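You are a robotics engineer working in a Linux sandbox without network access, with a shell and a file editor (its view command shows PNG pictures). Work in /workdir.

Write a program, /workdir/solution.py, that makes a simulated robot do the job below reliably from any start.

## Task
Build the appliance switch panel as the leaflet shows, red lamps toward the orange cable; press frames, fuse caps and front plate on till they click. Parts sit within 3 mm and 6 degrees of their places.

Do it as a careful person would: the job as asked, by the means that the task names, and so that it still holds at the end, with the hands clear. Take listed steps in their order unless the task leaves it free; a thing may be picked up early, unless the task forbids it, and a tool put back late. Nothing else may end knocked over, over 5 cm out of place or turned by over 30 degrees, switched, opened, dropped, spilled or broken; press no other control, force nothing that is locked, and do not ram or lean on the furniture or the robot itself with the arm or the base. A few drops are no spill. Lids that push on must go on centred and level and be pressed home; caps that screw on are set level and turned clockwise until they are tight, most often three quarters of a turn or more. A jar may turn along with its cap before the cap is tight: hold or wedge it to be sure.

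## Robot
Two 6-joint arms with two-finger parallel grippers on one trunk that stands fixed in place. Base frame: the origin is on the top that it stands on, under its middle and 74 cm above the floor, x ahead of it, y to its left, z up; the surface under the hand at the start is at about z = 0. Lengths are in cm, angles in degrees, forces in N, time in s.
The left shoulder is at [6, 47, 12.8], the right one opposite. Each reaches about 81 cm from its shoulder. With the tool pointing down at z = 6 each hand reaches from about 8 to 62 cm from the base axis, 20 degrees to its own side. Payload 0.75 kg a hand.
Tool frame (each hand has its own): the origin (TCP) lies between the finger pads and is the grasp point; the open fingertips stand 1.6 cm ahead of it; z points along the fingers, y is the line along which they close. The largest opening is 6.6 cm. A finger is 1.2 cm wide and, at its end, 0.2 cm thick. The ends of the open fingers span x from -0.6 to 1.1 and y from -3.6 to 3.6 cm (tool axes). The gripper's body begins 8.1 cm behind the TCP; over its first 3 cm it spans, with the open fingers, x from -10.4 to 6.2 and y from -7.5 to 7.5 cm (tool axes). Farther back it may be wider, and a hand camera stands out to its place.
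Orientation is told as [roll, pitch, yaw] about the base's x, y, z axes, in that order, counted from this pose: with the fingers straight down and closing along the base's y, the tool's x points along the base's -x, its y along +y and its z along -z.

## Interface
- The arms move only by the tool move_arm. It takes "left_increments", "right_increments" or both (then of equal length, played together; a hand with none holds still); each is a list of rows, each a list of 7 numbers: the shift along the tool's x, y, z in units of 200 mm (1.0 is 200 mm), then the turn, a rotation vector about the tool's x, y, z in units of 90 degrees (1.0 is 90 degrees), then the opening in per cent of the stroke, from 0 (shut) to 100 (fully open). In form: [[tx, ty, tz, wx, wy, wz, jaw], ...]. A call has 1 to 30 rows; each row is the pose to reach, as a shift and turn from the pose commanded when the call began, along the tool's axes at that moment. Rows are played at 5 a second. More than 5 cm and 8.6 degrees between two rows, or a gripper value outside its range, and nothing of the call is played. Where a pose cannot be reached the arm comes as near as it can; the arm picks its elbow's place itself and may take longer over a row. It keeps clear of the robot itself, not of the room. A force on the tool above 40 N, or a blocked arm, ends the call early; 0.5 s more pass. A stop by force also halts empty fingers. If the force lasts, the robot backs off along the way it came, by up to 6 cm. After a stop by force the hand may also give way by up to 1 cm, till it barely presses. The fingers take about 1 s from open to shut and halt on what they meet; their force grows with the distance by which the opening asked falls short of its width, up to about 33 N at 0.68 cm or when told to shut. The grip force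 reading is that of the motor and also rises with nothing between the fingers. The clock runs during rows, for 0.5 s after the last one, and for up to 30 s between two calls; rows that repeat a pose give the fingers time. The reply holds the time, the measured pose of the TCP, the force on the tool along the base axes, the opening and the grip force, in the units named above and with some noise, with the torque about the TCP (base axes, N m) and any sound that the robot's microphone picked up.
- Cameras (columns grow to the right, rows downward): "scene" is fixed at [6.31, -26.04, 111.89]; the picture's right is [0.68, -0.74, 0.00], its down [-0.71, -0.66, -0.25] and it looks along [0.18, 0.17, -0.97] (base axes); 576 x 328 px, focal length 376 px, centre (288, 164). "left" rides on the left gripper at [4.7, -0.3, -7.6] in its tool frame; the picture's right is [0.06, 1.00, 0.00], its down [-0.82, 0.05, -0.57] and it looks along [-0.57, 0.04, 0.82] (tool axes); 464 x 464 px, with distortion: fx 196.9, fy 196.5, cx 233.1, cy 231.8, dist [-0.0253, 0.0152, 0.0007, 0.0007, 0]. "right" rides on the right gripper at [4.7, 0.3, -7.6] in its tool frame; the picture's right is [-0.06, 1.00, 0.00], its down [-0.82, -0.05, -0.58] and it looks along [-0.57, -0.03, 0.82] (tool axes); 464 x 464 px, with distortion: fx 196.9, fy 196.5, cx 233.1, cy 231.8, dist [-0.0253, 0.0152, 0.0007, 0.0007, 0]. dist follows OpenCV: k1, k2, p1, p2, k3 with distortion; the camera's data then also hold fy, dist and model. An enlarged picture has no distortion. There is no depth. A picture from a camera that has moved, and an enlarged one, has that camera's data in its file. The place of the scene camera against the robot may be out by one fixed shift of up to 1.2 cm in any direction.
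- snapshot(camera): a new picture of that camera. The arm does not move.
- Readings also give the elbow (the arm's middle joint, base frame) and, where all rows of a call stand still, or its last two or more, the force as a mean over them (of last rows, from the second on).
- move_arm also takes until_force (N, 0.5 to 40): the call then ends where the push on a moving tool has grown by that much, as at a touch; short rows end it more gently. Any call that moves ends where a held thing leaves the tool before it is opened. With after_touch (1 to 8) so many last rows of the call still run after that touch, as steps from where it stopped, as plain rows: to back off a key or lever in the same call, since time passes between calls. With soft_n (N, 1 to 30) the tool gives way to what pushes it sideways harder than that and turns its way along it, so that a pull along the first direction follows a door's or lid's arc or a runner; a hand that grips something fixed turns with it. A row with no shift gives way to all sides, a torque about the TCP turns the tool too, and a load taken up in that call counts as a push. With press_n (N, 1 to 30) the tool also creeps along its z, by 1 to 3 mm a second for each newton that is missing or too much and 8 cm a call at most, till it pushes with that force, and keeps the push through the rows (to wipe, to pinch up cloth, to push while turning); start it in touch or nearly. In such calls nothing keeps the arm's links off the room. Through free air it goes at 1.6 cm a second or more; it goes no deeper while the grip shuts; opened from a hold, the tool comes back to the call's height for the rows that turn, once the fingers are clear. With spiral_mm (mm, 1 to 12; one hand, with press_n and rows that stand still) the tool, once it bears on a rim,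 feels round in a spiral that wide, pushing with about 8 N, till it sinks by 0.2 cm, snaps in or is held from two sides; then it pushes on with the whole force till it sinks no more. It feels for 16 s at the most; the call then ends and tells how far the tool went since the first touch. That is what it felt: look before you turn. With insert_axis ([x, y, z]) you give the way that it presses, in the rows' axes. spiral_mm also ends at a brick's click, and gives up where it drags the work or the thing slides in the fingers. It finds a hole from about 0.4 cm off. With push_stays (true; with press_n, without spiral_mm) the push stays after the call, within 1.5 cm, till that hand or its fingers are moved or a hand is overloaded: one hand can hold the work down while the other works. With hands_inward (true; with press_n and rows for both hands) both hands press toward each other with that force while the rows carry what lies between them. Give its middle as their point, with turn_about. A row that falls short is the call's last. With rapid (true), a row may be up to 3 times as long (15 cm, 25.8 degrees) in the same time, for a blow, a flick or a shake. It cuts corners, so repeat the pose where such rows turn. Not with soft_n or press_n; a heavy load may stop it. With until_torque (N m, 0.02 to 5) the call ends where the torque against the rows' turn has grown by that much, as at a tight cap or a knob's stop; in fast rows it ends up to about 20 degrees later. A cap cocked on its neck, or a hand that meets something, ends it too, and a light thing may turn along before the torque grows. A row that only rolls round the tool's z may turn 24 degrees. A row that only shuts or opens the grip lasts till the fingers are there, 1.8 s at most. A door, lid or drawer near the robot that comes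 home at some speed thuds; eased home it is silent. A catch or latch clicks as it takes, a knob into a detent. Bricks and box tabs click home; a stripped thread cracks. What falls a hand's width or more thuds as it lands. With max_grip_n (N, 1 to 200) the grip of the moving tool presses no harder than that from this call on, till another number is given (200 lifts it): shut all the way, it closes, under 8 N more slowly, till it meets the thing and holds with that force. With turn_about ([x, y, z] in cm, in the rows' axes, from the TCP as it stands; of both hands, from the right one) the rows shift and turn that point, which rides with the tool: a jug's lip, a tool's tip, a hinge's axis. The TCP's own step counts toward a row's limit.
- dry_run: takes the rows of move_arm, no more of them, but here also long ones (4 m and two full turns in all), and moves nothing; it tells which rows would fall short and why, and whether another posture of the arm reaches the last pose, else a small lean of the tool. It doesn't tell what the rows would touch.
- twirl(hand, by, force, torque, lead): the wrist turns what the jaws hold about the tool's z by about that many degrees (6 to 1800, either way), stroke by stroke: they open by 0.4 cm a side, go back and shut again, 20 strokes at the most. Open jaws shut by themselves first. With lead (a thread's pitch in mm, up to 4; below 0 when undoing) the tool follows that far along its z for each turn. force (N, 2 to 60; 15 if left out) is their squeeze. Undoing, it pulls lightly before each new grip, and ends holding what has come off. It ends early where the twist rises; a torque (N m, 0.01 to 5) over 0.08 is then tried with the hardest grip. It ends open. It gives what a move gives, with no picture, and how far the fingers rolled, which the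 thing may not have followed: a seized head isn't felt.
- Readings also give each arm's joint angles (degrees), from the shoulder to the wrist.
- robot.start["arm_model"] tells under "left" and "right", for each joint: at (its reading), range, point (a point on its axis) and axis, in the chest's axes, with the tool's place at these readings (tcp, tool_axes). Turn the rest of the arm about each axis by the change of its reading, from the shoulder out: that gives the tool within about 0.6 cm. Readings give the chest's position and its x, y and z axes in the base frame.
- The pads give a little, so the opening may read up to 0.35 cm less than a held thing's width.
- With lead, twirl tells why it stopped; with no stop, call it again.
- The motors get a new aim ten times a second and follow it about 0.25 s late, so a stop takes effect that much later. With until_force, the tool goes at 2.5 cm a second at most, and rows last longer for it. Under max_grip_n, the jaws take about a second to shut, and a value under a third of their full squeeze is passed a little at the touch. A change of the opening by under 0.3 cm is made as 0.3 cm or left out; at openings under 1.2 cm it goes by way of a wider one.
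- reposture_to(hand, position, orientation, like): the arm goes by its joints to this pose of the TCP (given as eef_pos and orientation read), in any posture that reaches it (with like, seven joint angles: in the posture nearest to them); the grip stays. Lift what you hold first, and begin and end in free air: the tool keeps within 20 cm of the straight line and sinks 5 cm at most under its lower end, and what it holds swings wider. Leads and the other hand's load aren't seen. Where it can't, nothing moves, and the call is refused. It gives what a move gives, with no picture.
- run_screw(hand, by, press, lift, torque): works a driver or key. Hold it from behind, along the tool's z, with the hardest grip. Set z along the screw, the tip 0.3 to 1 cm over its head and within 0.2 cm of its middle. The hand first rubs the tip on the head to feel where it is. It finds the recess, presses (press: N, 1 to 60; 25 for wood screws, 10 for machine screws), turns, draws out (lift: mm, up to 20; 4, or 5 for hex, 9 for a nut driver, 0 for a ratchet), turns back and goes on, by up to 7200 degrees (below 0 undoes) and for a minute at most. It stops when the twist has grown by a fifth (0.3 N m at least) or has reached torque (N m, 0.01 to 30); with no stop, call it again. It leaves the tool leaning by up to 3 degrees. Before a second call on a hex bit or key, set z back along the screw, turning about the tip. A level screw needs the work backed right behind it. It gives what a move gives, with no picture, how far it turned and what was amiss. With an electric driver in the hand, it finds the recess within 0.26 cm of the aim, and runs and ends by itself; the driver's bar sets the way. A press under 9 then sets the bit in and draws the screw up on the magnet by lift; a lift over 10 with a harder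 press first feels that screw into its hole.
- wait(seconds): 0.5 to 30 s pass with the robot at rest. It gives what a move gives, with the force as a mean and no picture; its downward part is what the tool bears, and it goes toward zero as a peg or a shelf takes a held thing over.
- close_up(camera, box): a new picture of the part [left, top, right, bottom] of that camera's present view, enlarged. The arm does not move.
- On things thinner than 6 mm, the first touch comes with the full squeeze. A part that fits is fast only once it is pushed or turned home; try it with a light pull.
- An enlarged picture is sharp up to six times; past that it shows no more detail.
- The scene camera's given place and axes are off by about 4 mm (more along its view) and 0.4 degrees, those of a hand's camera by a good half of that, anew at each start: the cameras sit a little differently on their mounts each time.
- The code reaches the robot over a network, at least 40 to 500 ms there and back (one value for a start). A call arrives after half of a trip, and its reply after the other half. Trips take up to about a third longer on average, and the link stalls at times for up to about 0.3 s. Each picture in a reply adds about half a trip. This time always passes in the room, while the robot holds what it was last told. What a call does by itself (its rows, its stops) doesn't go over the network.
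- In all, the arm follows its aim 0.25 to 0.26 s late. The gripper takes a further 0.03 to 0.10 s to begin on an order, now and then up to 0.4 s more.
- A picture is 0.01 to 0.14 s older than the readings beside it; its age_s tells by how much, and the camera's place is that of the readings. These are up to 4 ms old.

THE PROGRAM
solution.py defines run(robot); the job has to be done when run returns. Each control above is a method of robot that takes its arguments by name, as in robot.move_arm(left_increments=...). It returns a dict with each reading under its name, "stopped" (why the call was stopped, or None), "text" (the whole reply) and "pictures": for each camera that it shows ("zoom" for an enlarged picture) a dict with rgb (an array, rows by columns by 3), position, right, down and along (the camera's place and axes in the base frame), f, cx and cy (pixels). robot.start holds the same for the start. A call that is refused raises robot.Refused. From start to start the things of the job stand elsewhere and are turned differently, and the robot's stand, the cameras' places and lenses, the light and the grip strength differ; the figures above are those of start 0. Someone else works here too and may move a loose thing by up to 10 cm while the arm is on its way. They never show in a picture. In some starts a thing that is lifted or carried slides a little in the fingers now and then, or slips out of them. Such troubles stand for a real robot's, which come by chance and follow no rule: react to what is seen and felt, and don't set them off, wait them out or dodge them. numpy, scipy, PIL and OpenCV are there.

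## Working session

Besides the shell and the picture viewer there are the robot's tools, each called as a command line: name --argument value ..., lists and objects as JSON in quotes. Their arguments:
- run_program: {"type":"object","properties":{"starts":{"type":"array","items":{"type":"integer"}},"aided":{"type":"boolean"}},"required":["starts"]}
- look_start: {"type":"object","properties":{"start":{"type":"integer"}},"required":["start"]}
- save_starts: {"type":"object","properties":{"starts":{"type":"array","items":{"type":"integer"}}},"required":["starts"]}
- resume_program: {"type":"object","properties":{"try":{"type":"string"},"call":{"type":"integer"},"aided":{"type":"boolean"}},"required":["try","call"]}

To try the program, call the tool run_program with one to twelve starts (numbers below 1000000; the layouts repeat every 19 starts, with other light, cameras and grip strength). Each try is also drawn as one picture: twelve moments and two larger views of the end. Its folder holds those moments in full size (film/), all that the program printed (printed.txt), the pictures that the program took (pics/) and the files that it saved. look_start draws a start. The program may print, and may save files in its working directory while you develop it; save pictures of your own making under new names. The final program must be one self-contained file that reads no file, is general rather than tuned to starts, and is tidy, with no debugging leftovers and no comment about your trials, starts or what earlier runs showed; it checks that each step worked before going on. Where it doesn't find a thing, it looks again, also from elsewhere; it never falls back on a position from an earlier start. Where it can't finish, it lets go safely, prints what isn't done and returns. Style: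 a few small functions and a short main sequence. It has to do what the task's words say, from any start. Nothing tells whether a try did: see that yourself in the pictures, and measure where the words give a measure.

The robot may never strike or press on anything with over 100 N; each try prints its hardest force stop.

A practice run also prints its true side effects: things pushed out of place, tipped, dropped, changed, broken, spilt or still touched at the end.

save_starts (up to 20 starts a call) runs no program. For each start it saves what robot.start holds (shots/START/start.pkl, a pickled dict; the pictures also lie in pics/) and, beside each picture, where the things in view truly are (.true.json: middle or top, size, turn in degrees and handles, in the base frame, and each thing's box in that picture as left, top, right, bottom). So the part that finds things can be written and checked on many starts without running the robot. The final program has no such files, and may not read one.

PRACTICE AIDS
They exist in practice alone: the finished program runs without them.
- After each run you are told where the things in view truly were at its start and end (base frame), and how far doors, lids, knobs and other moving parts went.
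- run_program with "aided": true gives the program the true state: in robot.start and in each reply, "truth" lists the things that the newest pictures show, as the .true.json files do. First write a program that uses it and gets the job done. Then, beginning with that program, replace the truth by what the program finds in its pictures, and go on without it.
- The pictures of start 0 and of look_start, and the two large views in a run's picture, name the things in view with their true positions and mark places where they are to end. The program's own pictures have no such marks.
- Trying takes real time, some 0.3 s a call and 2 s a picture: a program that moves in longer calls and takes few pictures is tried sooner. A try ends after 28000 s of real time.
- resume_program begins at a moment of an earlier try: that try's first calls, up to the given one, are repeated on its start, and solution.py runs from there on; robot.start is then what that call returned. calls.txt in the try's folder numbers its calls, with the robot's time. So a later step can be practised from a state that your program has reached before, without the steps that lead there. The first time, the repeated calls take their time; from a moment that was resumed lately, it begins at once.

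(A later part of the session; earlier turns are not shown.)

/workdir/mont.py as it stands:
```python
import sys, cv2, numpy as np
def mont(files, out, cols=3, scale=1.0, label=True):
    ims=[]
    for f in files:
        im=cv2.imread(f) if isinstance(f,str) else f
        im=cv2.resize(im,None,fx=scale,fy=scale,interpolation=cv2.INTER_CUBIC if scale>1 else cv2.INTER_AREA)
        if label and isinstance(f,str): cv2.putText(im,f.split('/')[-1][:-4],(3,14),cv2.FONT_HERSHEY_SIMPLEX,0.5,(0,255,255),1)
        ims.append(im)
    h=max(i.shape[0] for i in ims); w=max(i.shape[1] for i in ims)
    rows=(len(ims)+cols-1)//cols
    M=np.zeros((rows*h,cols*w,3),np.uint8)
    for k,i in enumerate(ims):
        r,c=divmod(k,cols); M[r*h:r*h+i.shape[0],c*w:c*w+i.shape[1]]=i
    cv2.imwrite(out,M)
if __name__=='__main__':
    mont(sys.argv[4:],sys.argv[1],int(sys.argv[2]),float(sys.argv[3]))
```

```bash
cd /workdir && cat src/i_job.py
```

```text
# ---------------------------------------------------------------- handling the parts

class Load:
    """A part between the fingers, its pose in the tool's frame, and where it was taken from."""

    def __init__(self, world, hand, part, grip):
        x, _, z = apply(inv(hand.pose) @ part.pose @ grip.pose, TIP) - TIP
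        self.hand, self.part, self.grip, self.pose = hand, part, grip, shift(x, 0, z) @ inv(grip.pose)
        self.world, self.origin, self.origin_kind = world, part.pose, part.kind
        self.measure(fresh=True)
        part.kind = KINDS[part.kind.family]

    def measure(self, fresh=False):
        """Sees where the part is in the fingers. One picture cannot tell how far off a small part is, so its height
        is trusted while it still stands where it was gripped, and later it is taken to slide down or to swing."""
        hand, kind, pose = self.hand, self.part.kind, self.hand.pose @ self.pose
        picture = hand.look(apply(pose, kind.middle), max(1.1 * kind.radius + 0.4, 2.5))
        pads = hand.pose @ shift(*TIP) @ turn(y=np.degrees(np.arctan2(-hand.pose[2, 0], -hand.pose[2, 2])))
        shape, small, thin = moved(kind.shape, inv(pads) @ pose), kind.period == 1, kind.family == "fuse"
        others = hand.fingers() + (self.world.scene([self.part]) if kind.name in MODULES and not fresh else [])

        def fitted(play, swing, reaches, starts=(0,)):
            return max((Fit([picture], shape, pads @ turn(y=start), others, (*play, .4, swing, .4), reach,
                            3 if thin else 5) for start in starts for reach in reaches), key=lambda fit: fit.share)

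        if fresh:
            fit = fitted((.05, .05, .005), 0.3, [0]) if thin else fitted((.15, .05, .005), 0.1, [0.3])
        elif thin:
            fit = fitted((.005, .05, .15), 5, [0.4], (0, -8, 8))
        else:
            fit = fitted((.005, .05, .3), 1 if kind.large else 0.1, [0, 0.8])
        firm = fit
        if kind.large or not fresh:
            starts = (0,) if fit.share > (0.5 if thin else 0.33) else (0, -15, 15, -30, 30, -45, 45)
            loose = fitted((.005, .05, .3) if small else (.6, .1, .6), 8, [0.8], starts)
            plain = kind.large or thin or abs(untwist(inv(pads) @ loose.pose)[4]) > 7
            fit = loose if plain and loose.share > fit.share + (0.25 if kind.name == "cap" else 0.15) else fit
        self.pose = inv(hand.pose) @ fit.pose @ inv(pads) @ pose
        note("held", round(firm.share, 2), untwist(inv(pads) @ firm.pose), round(fit.share, 2), untwist(inv(pads) @ fit.pose), "LOOSE" * (fit is not firm), picture=picture, found=hand.pose @ self.pose, kind=kind.name, fingers=(hand.opening, hand.pose), before=pose)

    def tool_for(self, pose, height=0.0):
        return shift(z=height) @ pose @ inv(self.pose)

    def above(self, pose):
        return (self.hand.pose @ self.pose)[2, 3] - pose[2, 3]


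def fuse_colour(picture, part):
    """Red or brown, by the hue of the fuse's body on the side toward the camera."""
    toward = apply(inv(part.pose), picture.pose[:3, 3])[:2]
    spots = [(*0.3 * toward / norm(toward), z) for z in np.linspace(1.4, 1.85, 7)]
    red, green, _ = np.median(picture.colours(picture.project(apply(part.pose, spots)), 2.0), 0) + 0.03
    note("colour", red / green)
    return "red" if red > 2.6 * green else "brown"


def look_again(world, hand, part, margin, least):
    """Looks for a part within a margin of its place, and gives that place up if too little of it is seen there."""
    pose, quality, picture = world.recognise(hand, part.kind, part.pose, [part], margin)
    if quality < least:
        world.lose(part, part.middle)
        raise Mishap("it is not where it was seen")
    return pose, quality, picture


def approach(world, hand, part, grip, seat):
    """Puts the open fingers round a part, looking twice on the way; says whether the plan for it still holds."""
    hand.jaw = grip.opening
    hand.travel(grip.round(part, 5))
    pose, _, picture = look_again(world, hand, part, 1.0, 0.45)
    change, part.pose = untwist(inv(part.pose) @ pose), pose
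    if seat.colour:
        part.colour = fuse_colour(picture, part)
    if norm(change[:3]) > 1.5 or norm(change[3:]) > 12 or not seat.fits(part):
        return False
    hand.settle(grip.round(part, 1.6), within=0.2)
    pose, quality, _ = look_again(world, hand, part, 0.3, 0.1)
    if quality > 0.5:
        change, part.pose = untwist(inv(part.pose) @ pose), pose
        if norm(change[:3]) > 0.6:
            raise Mishap("it has moved")
    hand.settle(grip.round(part))
    if norm(hand.miss(grip.round(part))) > 0.5:
        note("miss", hand.miss(grip.round(part)))
        raise Mishap("the fingers do not get round it")
    return True


def nudge(hand, part, grip):
    """Draws a part from aside to the middle of the fingers, and leaves it there to be gripped straight."""
    hand.set_jaw(0)
    hand.set_jaw(grip.width + 1.4)
    part.pose = grip.round(part) @ inv(grip.pose)
    hand.rise(4)


def lift(world, hand, part, grip):
    hand.set_jaw(0)
    note("shut", hand.opening, hand.miss(part.pose @ grip.pose))
    if abs(hand.opening - grip.width + 0.1) > 0.35:
        hand.set_jaw(grip.opening)
        raise Mishap("the fingers did not close on it")
    hand.load = Load(world, hand, part, grip)
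    hand.rise(3)
    hand.load.measure()


def let_go(hand, play):
    load, hand.load = hand.load, None
    load.part.pose = hand.pose @ load.pose
    hand.set_jaw(load.grip.width + play)
    hand.rise(4)


def set_down(hand, pose):
    load = hand.load
    hand.travel(load.tool_for(pose, 2.5))
    load.measure()
    hand.settle(load.tool_for(pose, 1.5), load.pose[:3, 3], 0.15)
    hand.follow(hand.line(load.tool_for(pose, -0.15)))
    let_go(hand, 1.2)
    load.part.pose = pose


def aim_at(world, hand, target, height, within):
    """Brings the held part to a height over its seat, after a new look at both."""
    load = hand.load
    load.measure()
    world.track_box(hand)
    if not world.box_seen:
        raise Mishap("the box is not where it was")
    pose = world.box.pose @ target
    hand.settle(load.tool_for(pose, height), load.pose[:3, 3], within, 6)
    note("over", untwist(inv(pose) @ hand.pose @ load.pose), force(hand))
    return pose


def lower(world, hand, seat, target):
    """Aims the held part and lowers it a little way into its seat, and all the way if it has not caught there."""
    load, within = hand.load, 0.06 if seat.kind.period == 1 else 0.08
    pose, foot = aim_at(world, hand, target, seat.entry + 0.3, within), load.pose[:3, 3]
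    hand.follow([hand.trim(load.tool_for(pose, seat.entry - 0.6), foot, FINE_JOINTS)])
    note("peck", hand.miss(load.tool_for(pose), foot), force(hand))
    if load.above(pose) < seat.entry - 0.3:
        hand.follow(hand.line(load.tool_for(pose, seat.drop - 0.15)))
        note("down", hand.miss(load.tool_for(pose), foot), force(hand))
    return pose


def draw_out(hand, seat, pose):
    hand.rise(seat.entry + 1.2 - hand.load.above(pose))
    hand.renew_aim()


def enter(world, hand, seat, target):
    """Lowers the held part into its seat, feeling for the way in if it catches. As that may swing a fuse in the
    fingers, a fuse is first lifted and aimed anew a few times."""
    load, thin = hand.load, seat.kind.name == "fuse"
    for feel in [False] * 4 * thin + [True] * 3:
        pose = lower(world, hand, seat, target)
        caught = feel and load.above(pose) > seat.drop + 0.33
        if caught:
            hand.feel_in(0.25 if thin else 0.4)
            note("felt", hand.miss(load.tool_for(pose), load.pose[:3, 3]), force(hand))
            world.track_box(hand)
        if caught or thin:
            load.measure()
        off = untwist(inv(world.box.pose @ target) @ hand.pose @ load.pose)
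        note("seen", off)
        if hand.clicked or (off[2] < seat.drop + (0.6 if thin else 0.4) and norm(off[:2]) < 0.45 and
                            norm(off[3:5]) < 12):
            return
        draw_out(hand, seat, pose)
    raise Mishap("it does not go in")


def clip(world, hand, seat, target):
    """Lowers a cap over its fuse and presses it home in the fingers: let go before it clicks, it may spring off."""
    load = hand.load
    for most in (21, 30, 39, 39):
        pose = lower(world, hand, seat, target)
        if load.above(pose) < 0.4:
            hand.press(load.pose[:3, 3], most)
        if not hand.clicked and load.above(pose) < 0.8:
            hand.feel_in(0.3)
            note("felt", hand.miss(load.tool_for(pose), load.pose[:3, 3]), force(hand))
            hand.press(load.pose[:3, 3], most)
        note("clip", hand.clicked, hand.miss(load.tool_for(pose), load.pose[:3, 3]), force(hand))
        if hand.clicked:
            return
        draw_out(hand, seat, pose)
    raise Mishap("it does not click")


def cover(world, hand, seat, target):
    """Lowers the plate over the caps, as far as the fingers in its windows allow."""
    aim_at(world, hand, target, seat.entry + 0.3, 0.08)
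    pose, load = aim_at(world, hand, target, seat.drop + 0.3, 0.06), hand.load
    hand.settle(load.tool_for(pose, seat.drop), load.pose[:3, 3], 0.06)
    note("cover", untwist(inv(pose) @ hand.pose @ load.pose), force(hand))


def locate(world, hand, part, target):
    """Looks for a part at its seat and round it; returns how well it was seen and how far it is from the seat."""
    world.track_box(hand, [part])
    pose, others = world.box.pose @ target, world.scene([part]) + hand.fingers()
    picture = hand.look(apply(pose, part.kind.middle), 1.1 * part.kind.radius + 0.8)
    home, away = (Fit([picture], part.kind.shape, pose, others, spread, reach)
                  for spread, reach in (((.1, .1, .1, 1.5, 1.5, 1.5), 0.2), ((.6, .6, .8, 6, 6, 6), 1.5)))
    fit = away if away.share > home.share + 0.08 else home
    part.pose = fit.pose
    note("seated", part.kind.name, home.share, untwist(inv(pose) @ home.pose), away.share, untwist(inv(pose) @ away.pose), "AWAY" * (fit is away), picture=picture, found=fit.pose, kind=part.kind.name, fingers=(hand.opening, hand.pose))
    note("   truth", apply(pose, part.kind.middle), truth(hand, apply(pose, part.kind.middle), 2))
    off = untwist(inv(pose) @ fit.pose)
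    return fit.share, norm(off[:2]) < 0.35 and off[2] < 0.5 and norm(off[3:5]) < 6


def lies_in(world, hand, part, target):
    """Whether a part lies in its seat; where the first look leaves doubt, it is looked at from elsewhere."""
    share, near = locate(world, hand, part, target)
    for yaw in (0, -60 * hand.side):
        if near and share > (0.25 if part.kind.name == "frame" else 0.45):
            return True
        hand.travel(hand.viewpoint(part.middle, 20, yaw, 20))
        share, near = locate(world, hand, part, target)
    if share < 0.4:
        world.lose(part, part.middle)
    return near and share >= 0.4


def press_home(hand, seat, pose, grip):
    """Presses on the middle of a part with the lowest corner of the fingertips."""
    tilt = grip.tilt or -6
    corner = np.array([0.819 if tilt < 0 else -0.256, 0, 1.6])
    tool = pose @ shift(z=seat.kind.corners[:, 2].max()) @ turn(z=grip.yaw) @ turn(y=tilt) @ DOWN @ shift(*-corner)
    hand.set_jaw(seat.spread)
    if norm(hand.miss(tool, corner)[:2]) > 2.5:
        hand.travel(shift(z=3) @ tool)
    hand.settle(shift(z=0.6) @ tool, corner)
    hand.follow([hand.trim(tool, corner, FINE_JOINTS)])
    note("touch", hand.miss(tool, corner), force(hand))
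    hand.press(corner, 42)
    note("click", hand.clicked, hand.miss(tool, corner))
    hand.rise(4)


def install(world, hand, seat, target):
    """Carries the held part to its seat, puts it in, and presses it home if it has to click."""
    part, grip, hand.clicked = hand.load.part, hand.load.grip, False
    hand.travel(hand.load.tool_for(world.box.pose @ target, seat.entry + 1.2))
    {"plate": cover, "cap": clip}.get(seat.kind.name, enter)(world, hand, seat, target)
    let_go(hand, 0.3 if seat.drop > 1 else 0.7)
    hand.renew_aim()
    for _ in range(4):
        if seat.spread is not None and hand.clicked:
            world.track_box(hand, [part])
            break
        if not lies_in(world, hand, part, target):
            raise Mishap("it does not lie in its seat")
        if seat.spread is None:
            break
        press_home(hand, seat, world.box.pose @ target, grip)
    else:
        raise Mishap("it does not click")
    part.pose, part.seated = world.box.pose @ target, True


def free_hand(world):
    """Lifts the busy hand clear after a mishap and puts back what it still holds."""
    hand, load = world.busy, world.busy.load
    if load and hand.empty():
        hand.load = None
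        world.lose(load.part, hand.pose[:3, 3])
    hand.rise(3)
    hand.renew_aim()
    if hand.load:
        set_down(hand, load.origin)
        load.part.kind = load.origin_kind


def choose(world, seat):
    """The nearest part for a seat that a hand can take, and the move to make with it."""
    for sure in (None, 0.52, 0.45):
        if sure:
            world.failures.clear()
            world.survey(sure)
            for part in world.parts:
                part.colour = None
        for part in sorted(filter(seat.fits, world.parts), key=lambda part: norm(part.middle - world.box.middle)):
            if move := Planner(world, part).best(seat):
                return part, move
    raise Stuck("no part for it could be found and reached")


def carry(world, seat):
    """Makes one move with a part for a seat; says whether the seat is filled by it."""
    part, move = choose(world, seat)
    hand = world.use(move.hand)
    note("PLAN", seat.name, part.middle, move.hand.name, move.grip.tilt, move.grip.width, move.grip.aside, move.cost, move.final, move.target[:3, 3])
    world.failures.append((part.kind, part.middle, hand, move.grip))
    ready = approach(world, hand, part, move.grip, seat)
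    if ready and move.grip.aside:
        nudge(hand, part, move.grip)
    elif ready:
        lift(world, hand, part, move.grip)
        if move.final:
            install(world, hand, seat, move.target)
        else:
            set_down(hand, move.target)
    world.failures.pop()
    return part.seated


def fill(world, seat):
    """Brings a fitting part to a seat, and starts afresh after each mishap."""
    troubled = False
    for _ in range(14):
        try:
            if troubled:
                free_hand(world)
                if not world.box_seen:
                    world.find_box()
                world.survey()
                troubled = False
            if carry(world, seat):
                return
        except Mishap as mishap:
            note("MISHAP", mishap)
            troubled = True
    raise Stuck("it failed too often")


SWITCHES, FUSES = ("blue", "green", "black", "yellow"), ("brown", "red", "brown", "red")
LEAFLET = ([Seat("frame", (x, 0, 0), 0.92, spread=4.7) for x in (3, -3)] +
           [Seat(colour + " switch", (3, y, -1.55), 2.15) for colour, y in zip(SWITCHES, SLOTS)] +
           [Seat("fuse module", (-3, y, -1.55), 2.15) for y in SLOTS] +
           [Seat("fuse", (-3, y, 0.9), 1.63, 0.2, colour=colour) for colour, y in zip(FUSES, SLOTS)] +
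           [Seat("cap", (-3, y, 2.08), 1.35, spread=0) for y in SLOTS] +
           [Seat("plate", (0, 0, 0), 2.8, 1.5, spread=0)])
```

```bash
cd /workdir && cat src/d_arm.py
```

```text
# ---------------------------------------------------------------- the arms

LINKS = [shift(*link) for link in ((0, 0, 0), (0, 0, 0), (6, 0, 30), (0, 0, 30), (0, 0, 0), (0, 0, 0))]
AXES = np.eye(3)[[2, 1, 1, 2, 1, 2]]
TOOL = 19.97
RANGES = np.array([(-170, 170), (-100, 67), (36, 172), (-120, 120), (18, 121), (-167, 167)])
FRICTION = np.array([.15, .75, .5, .08, .12, .1])
STIFFNESS = np.array([3.4, 5, 4.5, 1.5, 1.6, .5])
WIGGLE = np.array([0, -.4, 0, 0, 0, 0])
GAIN = 0.6
FINE_JOINTS = [1, 3, 4, 5]
STROKE, FOCAL, CENTRE = 6.6, 197, 232


class Hand:
    """One arm. Its joints are kept as the motors read them; with the offsets they give the true pose."""

    def __init__(self, robot, name):
        self.robot, self.name, self.side = robot, name, 1 if name == "left" else -1
        self.shoulder = np.add(robot.start["chest position"], (6, 47 * self.side, 0))
        self.offsets = np.zeros(6)
        self.mount = self.nominal = turn(z=-3.45 * self.side) @ shift(4.7, 0, -7.6) @ turn(y=-35) @ turn(z=90)
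        self.clicked, self.load, self.white = False, None, np.ones(3)
        self.read(robot.start)
        self.aim, self.jaw = self.joints.copy(), self.opening
        self.bias, self.way = np.array([0, 0, -.3, 0, 0, 0]), np.zeros(6)

    def forward(self, joints):
        pose = shift(*self.shoulder)
        for link, axis, degrees in zip(LINKS, AXES, joints):
            pose = pose @ link @ turn(*axis * degrees)
        return pose @ shift(z=TOOL)

    def inverse(self, pose):
        x, y, z = wrist = pose[:3, 3] - TOOL * pose[:3, 2] - self.shoulder
        upper, fore, reach = np.hypot(6, 30), 30, norm(wrist)
        bend = np.arccos(np.clip((reach ** 2 - upper ** 2 - fore ** 2) / (2 * upper * fore), -1, 1))
        rise = np.arctan2(np.hypot(x, y), z) - np.arctan2(fore * np.sin(bend), upper + fore * np.cos(bend))
        arm = np.degrees([np.arctan2(y, x), rise - np.arctan2(6, 30), bend + np.arctan2(6, 30)])
        rest = (inv(turn(z=arm[0]) @ turn(y=arm[1] + arm[2])) @ pose)[:3, :3]
        return np.r_[arm, np.degrees([np.arctan2(rest[1, 2], rest[0, 2]), np.arccos(min(rest[2, 2], 1)),
                                      np.arctan2(rest[2, 1], -rest[2, 0])])]

    def joints_for(self, pose):
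        return self.inverse(pose) - self.offsets

    def room(self, pose):
        """How many degrees the arm has left at this pose before a joint's limit or the robot's mast."""
        joints, arm = self.joints_for(pose), (pose[:3, 3] - TOOL * pose[:3, 2] - self.shoulder)[:2]
        mast = norm(self.shoulder[:2] + arm * np.clip(-self.shoulder[:2] @ arm / (arm @ arm), 0, 1))
        return min((joints - RANGES[:, 0]).min(), (RANGES[:, 1] - joints).min(), 3 * (mast - 7))

    def pose_at(self, joints):
        return self.forward(joints + self.offsets)

    @property
    def pose(self):
        return self.pose_at(self.joints)

    def fingers(self):
        return placed(fingers(self.opening - 0.1) + knuckles(self.opening), self.pose)

    def carried(self):
        return placed(self.load.part.kind.shape, self.pose @ self.load.pose) if self.load else []

    def empty(self):
        return not self.load or self.opening < self.load.grip.width - 0.45

    def read(self, reply):
        pose = shift(*reply[self.name + "_eef_pos"])
        pose[:3, :3] = Rotation.from_euler("xyz", reply[self.name + "_orientation"], degrees=True).as_matrix()
        self.joints, self.opening = self.inverse(pose @ DOWN), reply[self.name + "_opening"]
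        for sound in re.findall("snap|pop", " ".join(re.findall("heard:.*", reply["text"]))):
            self.clicked = sound == "snap"
        return reply

    def longest_row(self, rows):
        """The longest step between rows of joint angles, as a share of what a row may be."""
        poses = [self.forward(row) for row in rows]
        steps = np.array([untwist(inv(a) @ b) for a, b in zip(poses, poses[1:])])
        return max(norm(steps[:, :3], axis=1).max() / 4.6, norm(steps[:, 3:], axis=1).max() / 8,
                   np.abs(rows[1] - rows[0]).max() / 8)

    def send(self, aims, **options):
        """Plays a list of aims for the joints, cut into rows and calls of lawful size."""
        rows = [self.aim]
        for aim in aims:
            start, count = rows[-1], 1
            while (excess := self.longest_row(np.linspace(start, aim, count + 1))) > 1:
                count = int(count * excess) + 1
            rows += list(np.linspace(start, aim, count + 1)[1:])
        for first in range(1, len(rows), 22):
            part, back = rows[first:first + 22], inv(self.forward(self.aim))
            steps = [[*untwist(back @ self.forward(q)) / [20, 20, 20, 90, 90, 90], 100 * min(self.jaw / STROKE, 1)]
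                     for q in part]
            options[self.name + "_increments"] = np.round(steps, 6).tolist()
            reply = self.read(self.robot.move_arm(**options))
            self.aim, reply["stopped"] = part[-1], reply["stopped"] or "out of reach" in reply["text"]
            if reply["stopped"]:
                self.aim, self.way = self.joints.copy(), np.zeros(6)
                break
        if self.load and self.empty():
            raise Mishap("it slipped out of the fingers")
        return reply

    def follow(self, path):
        """Moves the joints along a path; each aim leads its joint by what friction holds back."""
        last, way, lead, aims, moved = self.joints, self.way, self.aim - self.joints, [], np.zeros(6, bool)
        for joints in path:
            moves = np.abs(joints - last) > 0.02
            way = np.where(moves, np.sign(joints - last), way)
            lead = np.where(moves, self.bias + FRICTION * way, lead)
            aims.append(joints + lead)
            last, moved = joints, moved | moves
        reply = self.send(aims[:-1] + [aims[-1] + WIGGLE, aims[-1], aims[-1]])
        if not reply["stopped"]:
            self.bias += GAIN * moved * (self.aim - self.joints - self.bias - FRICTION * way)
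            self.bias, self.way = np.clip(self.bias, -2, 2), way
        return reply

    def go(self, path):
        """Follows a path that should be free."""
        if self.follow(path)["stopped"]:
            raise Mishap("the arm was stopped on its way")

    def line(self, pose):
        """Joint angles along the straight way to a pose."""
        start = self.pose
        step = untwist(inv(start) @ pose)
        count = int(max(norm(step[:3]) / 2.5, norm(step[3:]) / 6)) + 1
        return [self.joints_for(start @ twist(step * (k + 1) / count)) for k in range(count)]

    def within_reach(self, pose):
        """Joint angles for a pose, or for one nearer to the middle of the arm's reach."""
        outward = (pose[:3, 3] - TOOL * pose[:3, 2] - self.shoulder) * [1, 1, 0]
        inward = outward * (40 / norm(outward) - 1)
        options = [shift(*inward * share) @ pose for share in np.arange(0, 1.01, 0.05)]
        best = next((p for p in options if self.room(p) > 0), pose)
        return np.clip(self.joints_for(best), *RANGES.T)

    def travel(self, pose, height=16.0):
        """Goes up, across at no less than a height, and down to a pose."""
        start = self.pose
        ends = [[self.within_reach(shift(z=rise) @ p) for rise in np.linspace(0, max(height - p[2, 3], 0), 4)]
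                for p in (start, pose)]
        across = []
        for joints in np.linspace(ends[0][-1], ends[1][-1], 8)[1:-1]:
            there = self.pose_at(joints)
            across.append(self.within_reach(shift(z=max(height - there[2, 3], 0)) @ there))
        path = [self.joints] + ends[0][1:] + across + ends[1][::-1]
        self.go([b for a, b in zip(path, path[1:]) if np.abs(b - a).max() > 0.01] or path[-1:])

    def rise(self, height):
        self.follow(self.line(shift(z=height) @ self.pose))

    def trim(self, pose, point, free):
        """The joint angles that bring a point of the tool to where the pose has it, moving only some joints."""
        def miss(joints):
            there = self.pose_at(joints)
            return np.r_[apply(there, point) - apply(pose, point), untwist(there @ inv(pose))[3:] * [.02, .02, .06]]
        joints = self.joints.copy()
        for _ in range(2):
            slopes = np.array([(miss(joints + 0.01 * np.eye(6)[k]) - miss(joints)) / 0.01 for k in free]).T
            joints[free] -= np.linalg.solve(slopes.T @ slopes + 1e-5 * np.eye(len(free)), slopes.T @ miss(joints))
        return joints

    def miss(self, pose, point=TIP):
        """How far a point of the tool is from where a pose has it."""
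        return apply(self.pose, point) - apply(pose, point)

    def settle(self, pose, point=TIP, within=0.1, tries=4):
        """Goes straight to a pose and trims until a point of the tool is there."""
        self.go(self.line(pose))
        for _ in range(tries):
            miss = self.miss(pose, point)
            if norm(miss[:2]) < within and abs(miss[2]) < within + 0.05:
                break
            self.go([self.trim(pose, point, FINE_JOINTS if norm(miss) < 0.35 else list(range(6)))])

    def set_jaw(self, opening):
        self.jaw = opening
        self.send([self.aim] * 5)

    def feel_in(self, radius):
        """Feels round for a hole below with a light push, then lets the push off."""
        down = self.forward(self.aim)[:3, :3].T @ [0, 0, -1]
        self.send([self.aim] * 5, press_n=6, spiral_mm=10 * radius, insert_axis=down.round(4).tolist())
        self.aim = self.joints + self.bias

    def renew_aim(self):
        """Makes the commanded pose known again after a call in which the arm sought its own way."""
        pose = self.forward(self.aim)
        angles = Rotation.from_matrix((pose @ inv(DOWN))[:3, :3]).as_euler("xyz", degrees=True)
        like = self.read(self.robot.wait(seconds=0.5))[self.name + "_joint angles"]
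        with suppress(self.robot.Refused):
            self.read(self.robot.reposture_to(hand=self.name, position=pose[:3, 3].round(3).tolist(),
                                              orientation=angles.round(3).tolist(), like=like))

    def press(self, point, most):
        """Pushes straight down with a point of the tool, harder step by step, until it clicks or slides off."""
        rest, start = self.joints + self.bias, apply(self.pose, point)
        levers = [start[2] - apply(self.pose_at(self.joints + 0.01 * axis), point)[2] for axis in np.eye(6)]
        for newtons in range(6, most + 1, 3):
            if self.clicked or norm((apply(self.pose, point) - start)[:2]) > 0.7:
                break
            lead = newtons * np.degrees(levers) / STIFFNESS
            reply = self.send([rest + lead + np.clip(2 * lead, -FRICTION, FRICTION)] * 2)
            note("   press", newtons, apply(self.pose, point), np.array(reply[self.name + "_contact_force"]), "heard" in reply["text"]); raw(self, reply)
            if reply["stopped"]:
                break
        self.send([self.joints + self.bias])

    def viewpoint(self, point, distance, yaw=0.0, lean=0.0):
        """A pose from which the camera has a point clear of the fingers, leaning over as far as the reach needs."""
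        x, y, _ = np.subtract(point, self.shoulder)
        for lean in np.arange(lean, 60, 4):
            tool = turn(*np.array([y, -x, 0]) * lean / np.hypot(x, y)) @ turn(z=yaw) @ DOWN @ turn(y=5)
            pose = shift(*point) @ tool @ turn(y=-5) @ shift(z=-distance) @ turn(y=5) @ shift(*-self.mount[:3, 3])
            if self.room(pose) > 0:
                return pose

    def look(self, point, radius):
        """An enlarged picture of what lies within a radius of a point."""
        x, y, z = apply(inv(self.pose @ self.mount), point)
        half = np.clip(FOCAL * radius * norm([x, y, z]) / z ** 2, 39, 230)
        middle = np.clip(CENTRE + FOCAL * np.array([x, y]) / z, half, 464 - half)
        box = np.rint(np.r_[middle - half, middle + half]).astype(int).tolist()
        shot = self.robot.close_up(camera=self.name, box=box)["pictures"]["zoom"]
        return Picture(shot, self.pose @ self.mount, self.white)
```

```bash
cd /workdir && cat src/b_models.py src/j_main.py; cat harness.py
```

```text
# ---------------------------------------------------------------- the parts

# darkest and brightest shade, log of red and of blue over green, and how far the hue may stray
PAINTS = dict(any=(.15, .75, 0, 0, 1), white=(.75, .95, 0, 0, .07), black=(.002, .24, 0, .04, .15),
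              grey=(.35, .62, -.03, .06, .07), steel=(.25, .8, -.01, .04, .08), brass=(.25, .9, .17, -.5, .1),
              brown=(.1, .24, .27, -.22, .08), wood=(.3, .7, .15, -.27, .08), yellow=(.35, .8, .18, -1.1, .12),
              red=(.15, .5, 1.5, -.15, .25), green=(.12, .55, -.65, -.48, .12), blue=(.12, .55, -.45, .65, .12),
              orange=(.15, .6, .7, -.7, .15), dark=(.002, .18, 0, 0, 3), finger=(0, .1, 0, 0, .2))
SLOTS = (3.81, 1.27, -1.27, -3.81)


def windows(width):
    return [(y - width / 2, y + width / 2) for y in SLOTS[::-1]]


def module(paint, top):
    return [block(3.95, 2.16, (0, 2.15), "black"), block(5, 2.47, (2.15, 2.42), "white"),
            block(3.17, 2, (2.42, top), paint)]


def switch(paint):
    rocker = [(x, y, z) for y in (-.88, .88) for x, z in ((-1.58, 3.4), (.7, 3.4), (-1.58, 3.48), (.7, 3.63))]
    return module(paint, 3.48) + [block((.87, 1.41), 1.22, (3.48, 3.68), "red"), Solid(rocker, paint)]


BOX = ([block((-9.48, 11.47), 20.96, (-5.45, -3.7), "brown"), block(13.8, 10.8, (-3.7, -3.19), "white")] +
       grid(14.62, 14.61, (-3.7, 0), [(-6.9, 6.9)], [(-5.4, 5.4)], "white") +
       [rod([(.245, 0), (.245, .62), (.12, .92)], "brass", x, y, 12) for x in (-3, 3) for y in (-6.05, 6.05)] +
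       [block((9, 10.4), .9, (-3.7, -1.5), "orange")])
CABLE = (9.7, 0, -1.7)
RIM = [(x, y, 0) for x in (-6, -4.5, -1, 1, 4.5, 6) for y in (-6.3, 6.3)]
FRAME = grid(5.7, 11.5, (0, .6), [(-2.06, 2.06)], windows(2.32), "grey") + [
    block(x, sorted((end * y0, end * y1)), (0, .6), "grey") for end in (-1, 1)
    for x, y0, y1 in ((5.7, 6.37, 6.7), ((-2.85, -.31), 5.75, 6.37), ((.31, 2.85), 5.75, 6.37))]
HOLDER = module("white", 3.63) + [rod([(.53, 3.63), (.53, 4.08)], "brass"), rod([(.37, 4), (.37, 4.085)], "black")]
FERRULE = [(.268, 0), (.318, .05), (.318, .465), (.296, .49)]
FUSE = [rod(FERRULE, "steel", sides=16), rod([(.296, .49), (.296, 2.05)], "dark", sides=16),
        rod([(r, 2.54 - z) for r, z in FERRULE], "steel", sides=16)]
RACKED_FUSE = [rod([(.39, 1.19), (.39, 1.2)], "dark"), rod([(.296, 1.2), (.296, 2.05)], "dark"), FUSE[2]]
CAP = [rod([(.815, 0), (.805, 1.6), (.73, 1.7)], "black")]
PLATE = (grid(14.6, 14.6, (1, 1.3), [(-4.7, -1.3), (1.3, 4.7)], windows(2.2), "steel") +
         grid(14.6, 14.6, (0, 1), [(-7.1, 7.1)], [(-7.1, 7.1)], "steel"))


def fingers(opening):
    """The front part of both fingers in the tool's frame."""
    return [Solid([(x, side * (opening / 2 + y), z) for x, y, z in
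                   [(x, y, 1.6) for x in (-.256, .819) for y in (0, .02)] +
                   [(x, y, -2.5) for x in (-1.674, 1.62) for y in (.427, 1.871)]], "finger") for side in (-1, 1)]


def knuckles(opening):
    """What the gripper hides of a hand's picture behind its fingers."""
    return [Solid([(x, side * (opening / 2 + y), z) for low, inner, z in ((-1.67, .43, -2.5), (-2.9, .77, -6))
                   for x in (low, 1.7) for y in (inner, 9)], "finger") for side in (-1, 1)]


TIP = np.array([0.27, 0, 1.6])
# ---------------------------------------------------------------- the job

def get_ready(world):
    """Finds the box, learns the arms' errors on it, and finds the parts."""
    for _ in range(3):
        try:
            world.find_box()
            world.calibrate()
            return world.survey()
        except Mishap:
            free_hand(world)
    raise Stuck("the arms cannot move freely")


def run(robot):
    world, seats = World(robot), list(LEAFLET)
    try:
        get_ready(world)
        while seats:
            fill(world, seats[0])
            seats.pop(0)
        print("The panel is built.")
    except (Stuck, Mishap, robot.Refused) as trouble:
        print(f"Stopped because {trouble}. Not done:", "; ".join(seat.name for seat in seats))
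        with suppress(Mishap, robot.Refused):
            free_hand(world)
    with suppress(Mishap, robot.Refused):
        world.use(None)
import sys; sys.path.insert(0,'/workdir')
import os; os.environ['OMP_NUM_THREADS']='1'; os.environ['OPENBLAS_NUM_THREADS']='1'
from dev import *
g=load(); globals().update({k:v for k,v in g.items() if k[0]!='_'}); cv2.setNumThreads(1)
import traceback
RESUME=open('/workdir/resume.txt').read().split()
def run(robot):
    try:
        if RESUME: w,first=restore(g,robot,'/workdir/runs/'+RESUME[0])
        else:
            w,first=World(Spy(robot)),0; w.find_box(); w.calibrate(); w.survey(); note('missing',[k.name for k in w.missing()])
        if os.path.exists('/workdir/hook.py'): exec(open('/workdir/hook.py').read(),dict(g,g=g,w=w))
        try:
            for k in range(first,len(LEAFLET)):
                save(w,f's{k}',k); fill(w,LEAFLET[k])
            save(w,'end',len(LEAFLET)); note('DONE')
        except Stuck as e:
            note('STUCK',LEAFLET[k].name,e); free_hand(w)
        w.use(None)
    except Exception:
        note('CRASH',traceback.format_exc()); print('crash',traceback.format_exc()[-200:])
```

```bash
cd /workdir && grep -n -A60 "PLAN cap" runs/052_start118/log.txt | cut -c1-230 | head -90
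```

```text
376:PLAN cap at x -3, y 3.81 in the box [28.64 -9.13  2.04] left -18 1.56 0.0 1.93 True [-3.    3.81  2.08]
377-recognise cap [28.91 -9.37  2.06] 1 -3 0.73 0.73 #194
378-recognise cap [28.92 -9.4   1.99] 1 -3 0.69 0.69 #195
379-shut 1.49 [ 0.08 -0.05 -0.05]
380-held 0.33 [-0.19  0.01 -0.    0.01  0.    0.01] 0.33 [-0.19  0.01 -0.    0.01  0.    0.01]  #196
381-held 0.34 [ 0.   -0.   -0.   -0.01  0.    0.01] 0.34 [ 0.   -0.   -0.   -0.01  0.    0.01]  #197
382-stress 0.13
383-held 0.34 [ 0.   -0.    0.    0.03 -0.   -0.01] 0.34 [ 0.   -0.    0.    0.03 -0.   -0.01]  #198
384-panel [np.float64(0.51), np.float64(0.5)] 1537 [ 0.03 -0.2   0.05 -0.04 -0.11 -0.02] #199
385-over [ 0.05 -0.03  1.55 -0.5  -0.02 -0.17] [-1.4  1.5  0.9]
386-peck [0.04 0.   0.72] [0.  1.4 1.9]
387-down [-0.    0.04  0.22] [-1.7 -0.1 12.6]
388-   press 6 [31.96  9.83  9.02] [ 1.1 -1.6 12.8] False
389-   press 9 [31.94  9.85  9.02] [ 1.  -2.9 16.5] False
390-   press 12 [31.94  9.88  9.02] [ 0.5 -0.1 15.3] False
391-   press 15 [31.91  9.89  9.01] [ 0.1 -0.7 20.2] False
392-   press 18 [31.88  9.91  8.97] [ 1.6 -0.7 21.1] False
393-   press 21 [31.59  9.93  8.56] [-0.6  1.1 20.8] False
394-  [658] move_arm spiral 912.0 | the left tool went since the first touch: [-0.03, -0.07, -0.08]
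395-felt [-0.27 -0.08 -0.32] [ 4.8 -5.2  7.3]
396-   press 6 [31.65  9.78  8.45] [ 4.1 -4.6 15.8] False
397-   press 9 [31.74  9.86  8.35] [ 6.3 -4.7 16.6] False
398-   press 12 [31.75  9.9   8.3 ] [ 7.8 -4.4 18. ] False
399-   press 15 [31.76  9.91  8.26] [ 7.4 -6.3 27.3] False
400-   press 18 [31.77  9.92  8.27] [ 6.6 -4.4 27.8] False
401-   press 21 [31.76  9.93  8.27] [ 5.8 -4.1 28.7] False
402-clip False [-0.2   0.12 -0.54] [ 3.8 -2.2  5.8]
403-held 0.28 [-0.   -0.01 -0.62 -0.06 -0.    0.01] 0.28 [-0.   -0.01 -0.62 -0.06 -0.    0.01]  #200
404-panel [np.float64(0.3), np.float64(0.54)] 1665 [-0.27  0.21 -0.11  0.09  0.15  0.15] #201
405-over [ 0.05  0.    1.71  0.17  0.05 -0.1 ] [ 2.7 -5.8  0.4]
406-peck [-0.05  0.06  0.7 ] [-2.   3.6 -0.9]
407-down [ 0.   -0.01  0.25] [ 2.7 -3.1 -1.8]
408-   press 6 [31.67  9.87  8.88] [-0.5  1.1 10.9] False
409-   press 9 [31.68  9.87  8.87] [-0.4  1.  14.3] False
410-   press 12 [31.68  9.87  8.88] [-1.4  0.5 17.5] False
411-   press 15 [31.67  9.88  8.88] [-0.7  1.3 17.6] False
412-   press 18 [31.67  9.88  8.88] [-0.2  1.3 23.6] False
413-   press 21 [31.67  9.9   8.89] [ 0.1  1.9 25.5] False
414-   press 24 [31.67  9.89  8.88] [ 0.6 -0.6 32. ] False
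415-   press 27 [31.68  9.9   8.88] [ 0.8 -2.9 34.7] False
416-   press 30 [31.68  9.9   8.88] [-0.4  1.9 33.4] False
417-  [686] move_arm spiral 955.3 | the left tool went since the first touch: [0.07, -0.08, 0.01]
418-felt [ 0.15 -0.18  0.2 ] [ 0.3 -0.6  6.5]
419-   press 6 [31.84  9.69  8.88] [ 2.3 -2.1 18.6] False
420-   press 9 [31.84  9.69  8.87] [ 2.6 -0.3 24.8] False
421-   press 12 [31.84  9.69  8.87] [ 1.5 -0.8 27.9] False
422-   press 15 [31.83  9.71  8.87] [ 1.7  0.5 29.3] False
423-   press 18 [31.83  9.71  8.88] [ 1.4 -1.2 34.3] False
424-   press 21 [31.83  9.71  8.89] [ 1.6  0.1 37.6] False
425-  [693] move_arm  962.1 | stops so far: 1, the hardest at 47 N / stopped in row 2 (left hand): the force on the tool passed its limit at 47 N (the readings are from after the stop); the commanded pose is now the measured one
426-   press 24 [31.82  9.64  8.88] [-1.2 -1.5  4.9] False
427-clip False [ 0.17 -0.27  0.32] [-0.7  1.1 -3.1]
428-held 0.36 [ 0.   -0.   -0.01 -0.01 -0.   -0.  ] 0.36 [ 0.   -0.   -0.01 -0.01 -0.   -0.  ]  #202
429-panel [np.float64(0.49), np.float64(0.49)] 1797 [ 0.15 -0.14  0.05  0.27  0.09  0.67] #203
430-over [-0.12  0.07  1.64 -0.24 -0.79  0.04] [-5.6  4.8 14. ]
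431-peck [-0.09 -0.11  1.63] [-9.   6.6 23.4]
432-clip False [-0.09 -0.11  1.63] [-9.   6.6 23.4]
433-held 0.3 [ 0.   -0.04 -0.1  -0.05  0.    0.  ] 0.3 [ 0.   -0.04 -0.1  -0.05  0.    0.  ]  #204
434-panel [np.float64(0.48), np.float64(0.48)] 2723 [ 0.04 -0.03  0.02 -0.1  -0.23 -0.07] #205
435-over [ 0.13 -0.03  1.68  0.41  1.79 -0.08] [2.8 1.6 5.7]
436-peck [0.11 0.02 1.63] [-1.5  6.4 25. ]
--
440:PLAN cap at x -3, y 3.81 in the box [28.92 -9.4   1.99] left -18 1.56 0.0 2.01 True [-3.    3.81  2.08]
441-recognise cap [29.27 -9.75  2.  ] 0 0 0.76 0.76 #207
442-recognise cap [29.28 -9.79  1.99] 0 -3 0.75 0.75 #208
443-shut 1.49 [-0.11  0.   -0.01]
444-held 0.53 [ 0.01  0.01 -0.   -0.1   0.01  0.03] 0.53 [ 0.01  0.01 -0.   -0.1   0.01  0.03]  #209
445-held 0.59 [ 0.    0.01  0.01 -0.15  0.01  0.02] 0.59 [ 0.    0.01  0.01 -0.15  0.01  0.02]  #210
446-stress 0.22
447-held 0.7 [ 0.   -0.   -0.   -0.13  0.01  0.01] 0.7 [ 0.   -0.   -0.   -0.13  0.01  0.01]  #211
448-panel [np.float64(0.48), np.float64(0.48)] 1589 [-0.02 -0.    0.01 -0.12  0.08 -0.07] #212
449-over [ 0.04  0.    1.59 -0.52 -0.36  0.1 ] [-1.2  3.5  2. ]
450-peck [ 0.01 -0.01  1.58] [-4.2  6.  14.2]
451-clip False [ 0.01 -0.01  1.58] [-4.2  6.  14.2]
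452-held 0.73 [ 0.    0.   -0.   -0.06  0.01 -0.03] 0.73 [ 0.    0.   -0.   -0.06  0.01 -0.03]  #213
453-panel [np.float64(0.46), np.float64(0.46)] 1728 [-0.01 -0.01 -0.03  0.08  0.05  0.09] #214
454-over [-0.04  0.04  1.64 -1.53 -0.45 -0.04] [-3.2  0.8  6.5]
455-peck [-0.06 -0.13  1.58] [-7.   4.1 17.1]
456-clip False [-0.06 -0.13  1.58] [-7.   4.1 17.1]
457-held 0.67 [ 0.   -0.   -0.01 -0.13  0.01 -0.  ] 0.67 [ 0.   -0.   -0.01 -0.13  0.01 -0.  ]  #215
458-panel [np.float64(0.48), np.float64(0.48)] 2906 [ 0.05  0.    0.01 -0.02 -0.07 -0.06] #216
459-over [ 0.03  0.01  1.62  0.11 -0.03  0.11] [ 2.1 -3.   0. ]
460-peck [ 0.04 -0.1   1.59] [-5.8  9.5 18.5]
461-clip False [ 0.04 -0.1   1.59] [-5.8  9.5 18.5]
462-held 0.7 [ 0.    0.01 -0.01 -0.23  0.01  0.02] 0.7 [ 0.    0.01 -0.01 -0.23  0.01  0.02]  #217
463-panel [np.float64(0.47), np.float64(0.47)] 1705 [-0.03 -0.02  0.    0.04  0.07  0.01] #218
464-over [ 0.05 -0.03  1.6  -0.04  0.16  0.08] [ 1.4 -2.3  0.9]
465-peck [ 0.06 -0.05  1.59] [-6.4  8.2 18.9]
466-clip False [ 0.06 -0.05  1.59] [-6.4  8.2 18.9]
467-MISHAP it does not click
```

```bash
cd /workdir && cat dev.py | head -120; cat calls.py; cat nv.py; cat raw.py
```

```text
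import sys, glob, json, pickle, time
import cv2, numpy as np
np.set_printoptions(precision=2,suppress=True,linewidth=200)
def load(parts=None):
    import types
    m=sys.modules['sol']=types.ModuleType('sol'); g=m.__dict__; g.update(angle=lambda a,b:np.degrees(np.arccos(np.clip(np.dot(a,b)/np.linalg.norm(a)/np.linalg.norm(b),-1,1))),note=note,force=force,truth=truth,raw=raw)
    for f in sorted(glob.glob('/workdir/src/*.py')):
        if parts and f.split('/')[-1][0] not in parts: continue
        exec(compile(open(f).read(),f,'exec'),g)
    return g
def shot(path):
    j=json.load(open(path[:-4]+'.json')); j['rgb']=cv2.imread(path)[:,:,::-1].copy()
    return j
def campose(j):
    M=np.eye(4); R=np.array([j['right'],j['down'],j['along']]).T
    u,_,vt=np.linalg.svd(R); M[:3,:3]=u@vt; M[:3,3]=j['position']; return M
def draw(g,pic,items,others=(),scale=1,step=5):
    im=np.ascontiguousarray(np.clip(pic.rgb[:,:,::-1]*255,0,255).astype(np.uint8))
    if scale!=1: im=cv2.resize(im,None,fx=scale,fy=scale,interpolation=cv2.INTER_CUBIC)
    for shape,pose in items:
        e=g['outline'](pic,shape,pose,others,step)
        if not len(e[0]): continue
        px,ac,found,w=g['matches'](pic,pose,e,2)
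        for p,f,ww in zip(px,found,w):
            c=(0,255,0) if abs(f)<1.3 and ww>0.1 else (0,0,255)
            cv2.circle(im,tuple(np.rint((p*scale-0.5)*16).astype(int).tolist()),16,c,-1,cv2.LINE_AA,4)
    return im

NOTES=[]
def note(*a,**k):
    """dev log: text to log.txt, pictures to notes/"""
    import os
    txt=' '.join(str(np.round(x,2)) if isinstance(x,(np.ndarray,np.floating,float)) else str(x) for x in a)
    if 'picture' in k:
        p=k.pop('picture'); os.makedirs('notes',exist_ok=True); n=len(os.listdir('notes'))
        k.update(jpg=cv2.imencode('.png',np.clip(p.rgb*255+.5,0,255).astype(np.uint8))[1],f=p.f,cx=p.centre[0],cy=p.centre[1],pose=p.pose,text=txt)
        pickle.dump(k,open(f'notes/{n:03d}.pkl','wb')); txt+=f' #{n}'
    open('log.txt','a').write(txt+'\n')
def getnote(g,run,n):
    k=pickle.load(open(f'{run}/notes/{n:03d}.pkl','rb')); k['rgb']=cv2.imdecode(k['jpg'],1)
    return g['Picture'](k,k['pose']),k

def raw(hand,r): open('raw.txt','a').write(json.dumps([hand.name,list(hand.aim),list(hand.joints),r.get(hand.name+'_mean force',r[hand.name+'_contact_force']),r[hand.name+'_wrist_torque']])+'\n')
def force(hand): return np.array(hand.robot.last[hand.name+'_contact_force'])
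def truth(hand,point,r=3):
    T=hand.robot.truth or []; out=[]
    for t in T:
        at=t.get('centre',t.get('middle',t.get('top')))
        if at is not None and np.linalg.norm(np.array(at)-point)<r: out.append((t["name"][:11],at,t.get("yaw"),t.get("tilt")))
    return out
class Spy:
    """dev: counts calls and keeps the last reply"""
    def __init__(s,robot,n=0): s.robot=robot; s.n=n; s.start=robot.start; s.Refused=robot.Refused; s.last=None; s.truth=None
    def __getattr__(s,name):
        f=getattr(s.robot,name)
        def call(**k):
            r=f(**k); s.n+=1; s.truth=r.get('truth',s.truth)
            if name!='close_up':
                s.last=r; open('all.txt','a').write(json.dumps([s.n,name,{a:(b[-1] if a.endswith('ments') else b) for a,b in k.items()},r['text']])+'\n')
                if r.get('stopped') or 'heard' in r['text'] or 'press_n' in k or 'reach' in r['text'] or name=='reposture_to' and 0: note(f'  [{s.n}]',name,'spiral' if 'press_n' in k else '',r['time'],'|',' / '.join(l for l in r['text'].split('\n') if not l.startswith(('left_','right_','chest','time','left joints','right joints')))[:260])
            return r
        return call
class _P(pickle.Pickler):
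    def persistent_id(s,o):
        if isinstance(o,Spy): return ('robot',)
        if type(o).__name__=='Kind': return ('kind',o.name)
def save(w,name,extra=None):
    spy=w.hands[0].robot
    _P(open(name+'.pkl','wb')).dump((spy.n,w,extra)); note('saved',name,'at call',spy.n,'t',spy.last and spy.last['time'],'cpu',round(time.process_time()))
def restore(g,robot,path):
    spy=Spy(robot)
    class U(pickle.Unpickler):
        def persistent_load(s,p): return spy if p[0]=='robot' else g['KINDS'][p[1]]
    spy.n,w,extra=U(open(path,'rb')).load(); spy.last=robot.start
    return w,extra
import sys,json
run,a,b=sys.argv[1],int(sys.argv[2]),int(sys.argv[3])
for l in open(f'runs/{run}/all.txt'):
    j=json.loads(l)
    if a<=j[0]<=b:
        t=j[3]; g=lambda k:([x.split(':',1)[1] for x in t.split('\n') if x.startswith(k)]+[''])[0]
        print(j[0],j[1][:4],g('time'),g('right_eef'),g('right_orient'),g('right_contact'),g('right_open'),g('right_grasp'),g('heard'))
"""dev: python3 nv.py run cols scale n1 n2 ... -> pics/m.png"""
import sys; sys.path.insert(0,'/workdir')
from dev import *
from mont import mont
g=load(); globals().update(g)
run=glob.glob('runs/'+sys.argv[1])[0]; ims=[]
for a in sys.argv[4:]:
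    r=run
    if ':' in a: r,a=a.split(':'); r=glob.glob('runs/'+r)[0]
    p,k=getnote(g,r,int(a))
    oth=placed(fingers(k['fingers'][0]),k['fingers'][1]) if 'fingers' in k else []
    items=[(KINDS[k['kind']].shape,k['found'])] if 'found' in k else []
    items+=[(KINDS[n].shape,P) for n,P in k.get('items',[])]
    im=draw(g,p,items,oth,step=8); cv2.putText(im,a,(3,20),0,.7,(0,255,255),2); ims.append(im)
mont(ims,'pics/m.png',int(sys.argv[2]),float(sys.argv[3]))
"""dev: python3 raw.py run cols scale n... (no overlays)"""
import sys; sys.path.insert(0,'/workdir')
from dev import *
from mont import mont
g=load(); run=glob.glob('runs/'+sys.argv[1])[0]; ims=[]
for a in sys.argv[4:]:
    r=run
    if ":" in a: r,a=a.split(":"); r=glob.glob("runs/"+r)[0]
    p,k=getnote(g,r,int(a)); im=np.ascontiguousarray(np.clip(p.rgb[:,:,::-1]**0.8*255,0,255).astype(np.uint8)); cv2.putText(im,a,(3,20),0,.7,(0,255,255),2); ims.append(im)
mont(ims,'pics/m.png',int(sys.argv[2]),float(sys.argv[3]))
```

```bash
cd /workdir && python3 raw.py 052_start118 4 0.8 188 189 190 191 198 199 200 201 202 203 204 205 && sed -n 340,376p runs/052_start118/log.txt | cut -c1-200
```

```text
held 0.66 [-0.    0.01 -0.    0.14  0.24  0.  ] 0.66 [-0.    0.01 -0.    0.14  0.24  0.  ]  #177
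panel [np.float64(0.58), np.float64(0.58)] 1602 [-0.04  0.03 -0.    0.03  0.02  0.01] #178
over [ 0.02 -0.05  1.96  0.14 -0.02  0.1 ] [-3.3 -6.4 -1.1]
peck [-0.02  0.04  1.12] [-1.7 -3.8  0.1]
down [-0.04 -0.11 -0.03] [ 2.9  4.8 -0.1]
held 0.26 [-0.   -0.    0.02  0.01  1.32  0.02] 0.26 [-0.   -0.    0.02  0.01  1.32  0.02]  #179
seen [ 0.15 -0.02 -0.05 -0.64 -1.48 -0.12]
panel [np.float64(0.6), np.float64(0.6)] 2048 [ 0.01 -0.01 -0.01  0.05 -0.01  0.  ] #180
seated fuse 0.72 [-0.02 -0.02 -0.05  0.13  0.41  0.28] 0.72 [ 0.01 -0.06 -0.16 -1.34 -1.99 -0.43]  #181
   truth [31.9   4.74  8.91] []
saved s13 at call 579 t 797.5 cpu 62
PLAN red fuse at x -3, y -3.81 in the box [ 23.5  -21.05   3.13] right -12 0.6 0.0 1.36 True [-3.   -3.81  0.9 ]
recognise racked fuse [ 23.72 -20.92   3.05] 2 6 0.76 0.76 #182
colour 5.34
recognise racked fuse [ 23.69 -20.9    3.02] 3 5 0.73 0.73 #183
shut 0.48 [-0.16  0.   -0.11]
held 0.37 [ 0.   -0.06  0.   -0.03 -0.02 -0.01] 0.37 [ 0.   -0.06  0.   -0.03 -0.02 -0.01]  #184
held 0.58 [ 0.03  0.08 -0.2   0.28 -2.92  0.02] 0.58 [ 0.03  0.08 -0.2   0.28 -2.92  0.02]  #185
held 0.57 [-0.    0.01 -0.02 -0.06  1.1   0.  ] 0.57 [-0.    0.01 -0.02 -0.06  1.1   0.  ]  #186
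panel [np.float64(0.59), np.float64(0.6)] 1378 [-0.03  0.03 -0.02 -0.01 -0.04  0.06] #187
over [ 0.05 -0.05  2.07 -0.01  0.04  0.02] [-1.3 -2.8  1.1]
peck [0.08 0.01 1.14] [-3.  -6.1 -0.2]
down [-0.    0.01  0.08] [4.9 9.  2.3]
held 0.23 [-0.05  0.   -0.37  0.04  5.07  0.01] 0.42 [ -0.09  -0.01   0.15  -0.02 -33.82   0.01] LOOSE #188
seen [-0.95  0.26  0.08  8.66 32.42 -0.22]
held 0.4 [ 0.04  0.01  0.26 -0.   17.61  0.  ] 0.6 [-0.06  0.01 -0.1  -0.1  34.3  -0.01] LOOSE #189
panel [np.float64(0.59), np.float64(0.59)] 1540 [-0.02 -0.05 -0.06 -0.21  0.03 -0.02] #190
over [-0.02 -0.03  2.02  0.38  0.68 -0.03] [-1.4 -2.8  1.1]
peck [-0.02  0.05  0.97] [-1.9 -5.2 -0.6]
down [-0.05 -0.09  0.04] [3.5 9.2 3.4]
held 0.23 [-0.    0.    0.   -0.13  0.07  0.01] 0.23 [-0.    0.    0.   -0.13  0.07  0.01]  #191
seen [ 0.1  -0.04  0.04 -0.26 -0.05 -0.07]
panel [np.float64(0.6), np.float64(0.6)] 1621 [ 0.03  0.04  0.02  0.2  -0.19 -0.06] #192
seated fuse 0.7 [ 0.04 -0.    0.   -0.25  0.45 -0.05] 0.76 [ 0.1  -0.06 -0.07 -1.97 -2.24 -0.2 ]  #193
   truth [31.84  2.22  8.84] []
saved s14 at call 625 t 852.6 cpu 66
PLAN cap at x -3, y 3.81 in the box [28.64 -9.13  2.04] left -18 1.56 0.0 1.93 True [-3.    3.81  2.08]
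```

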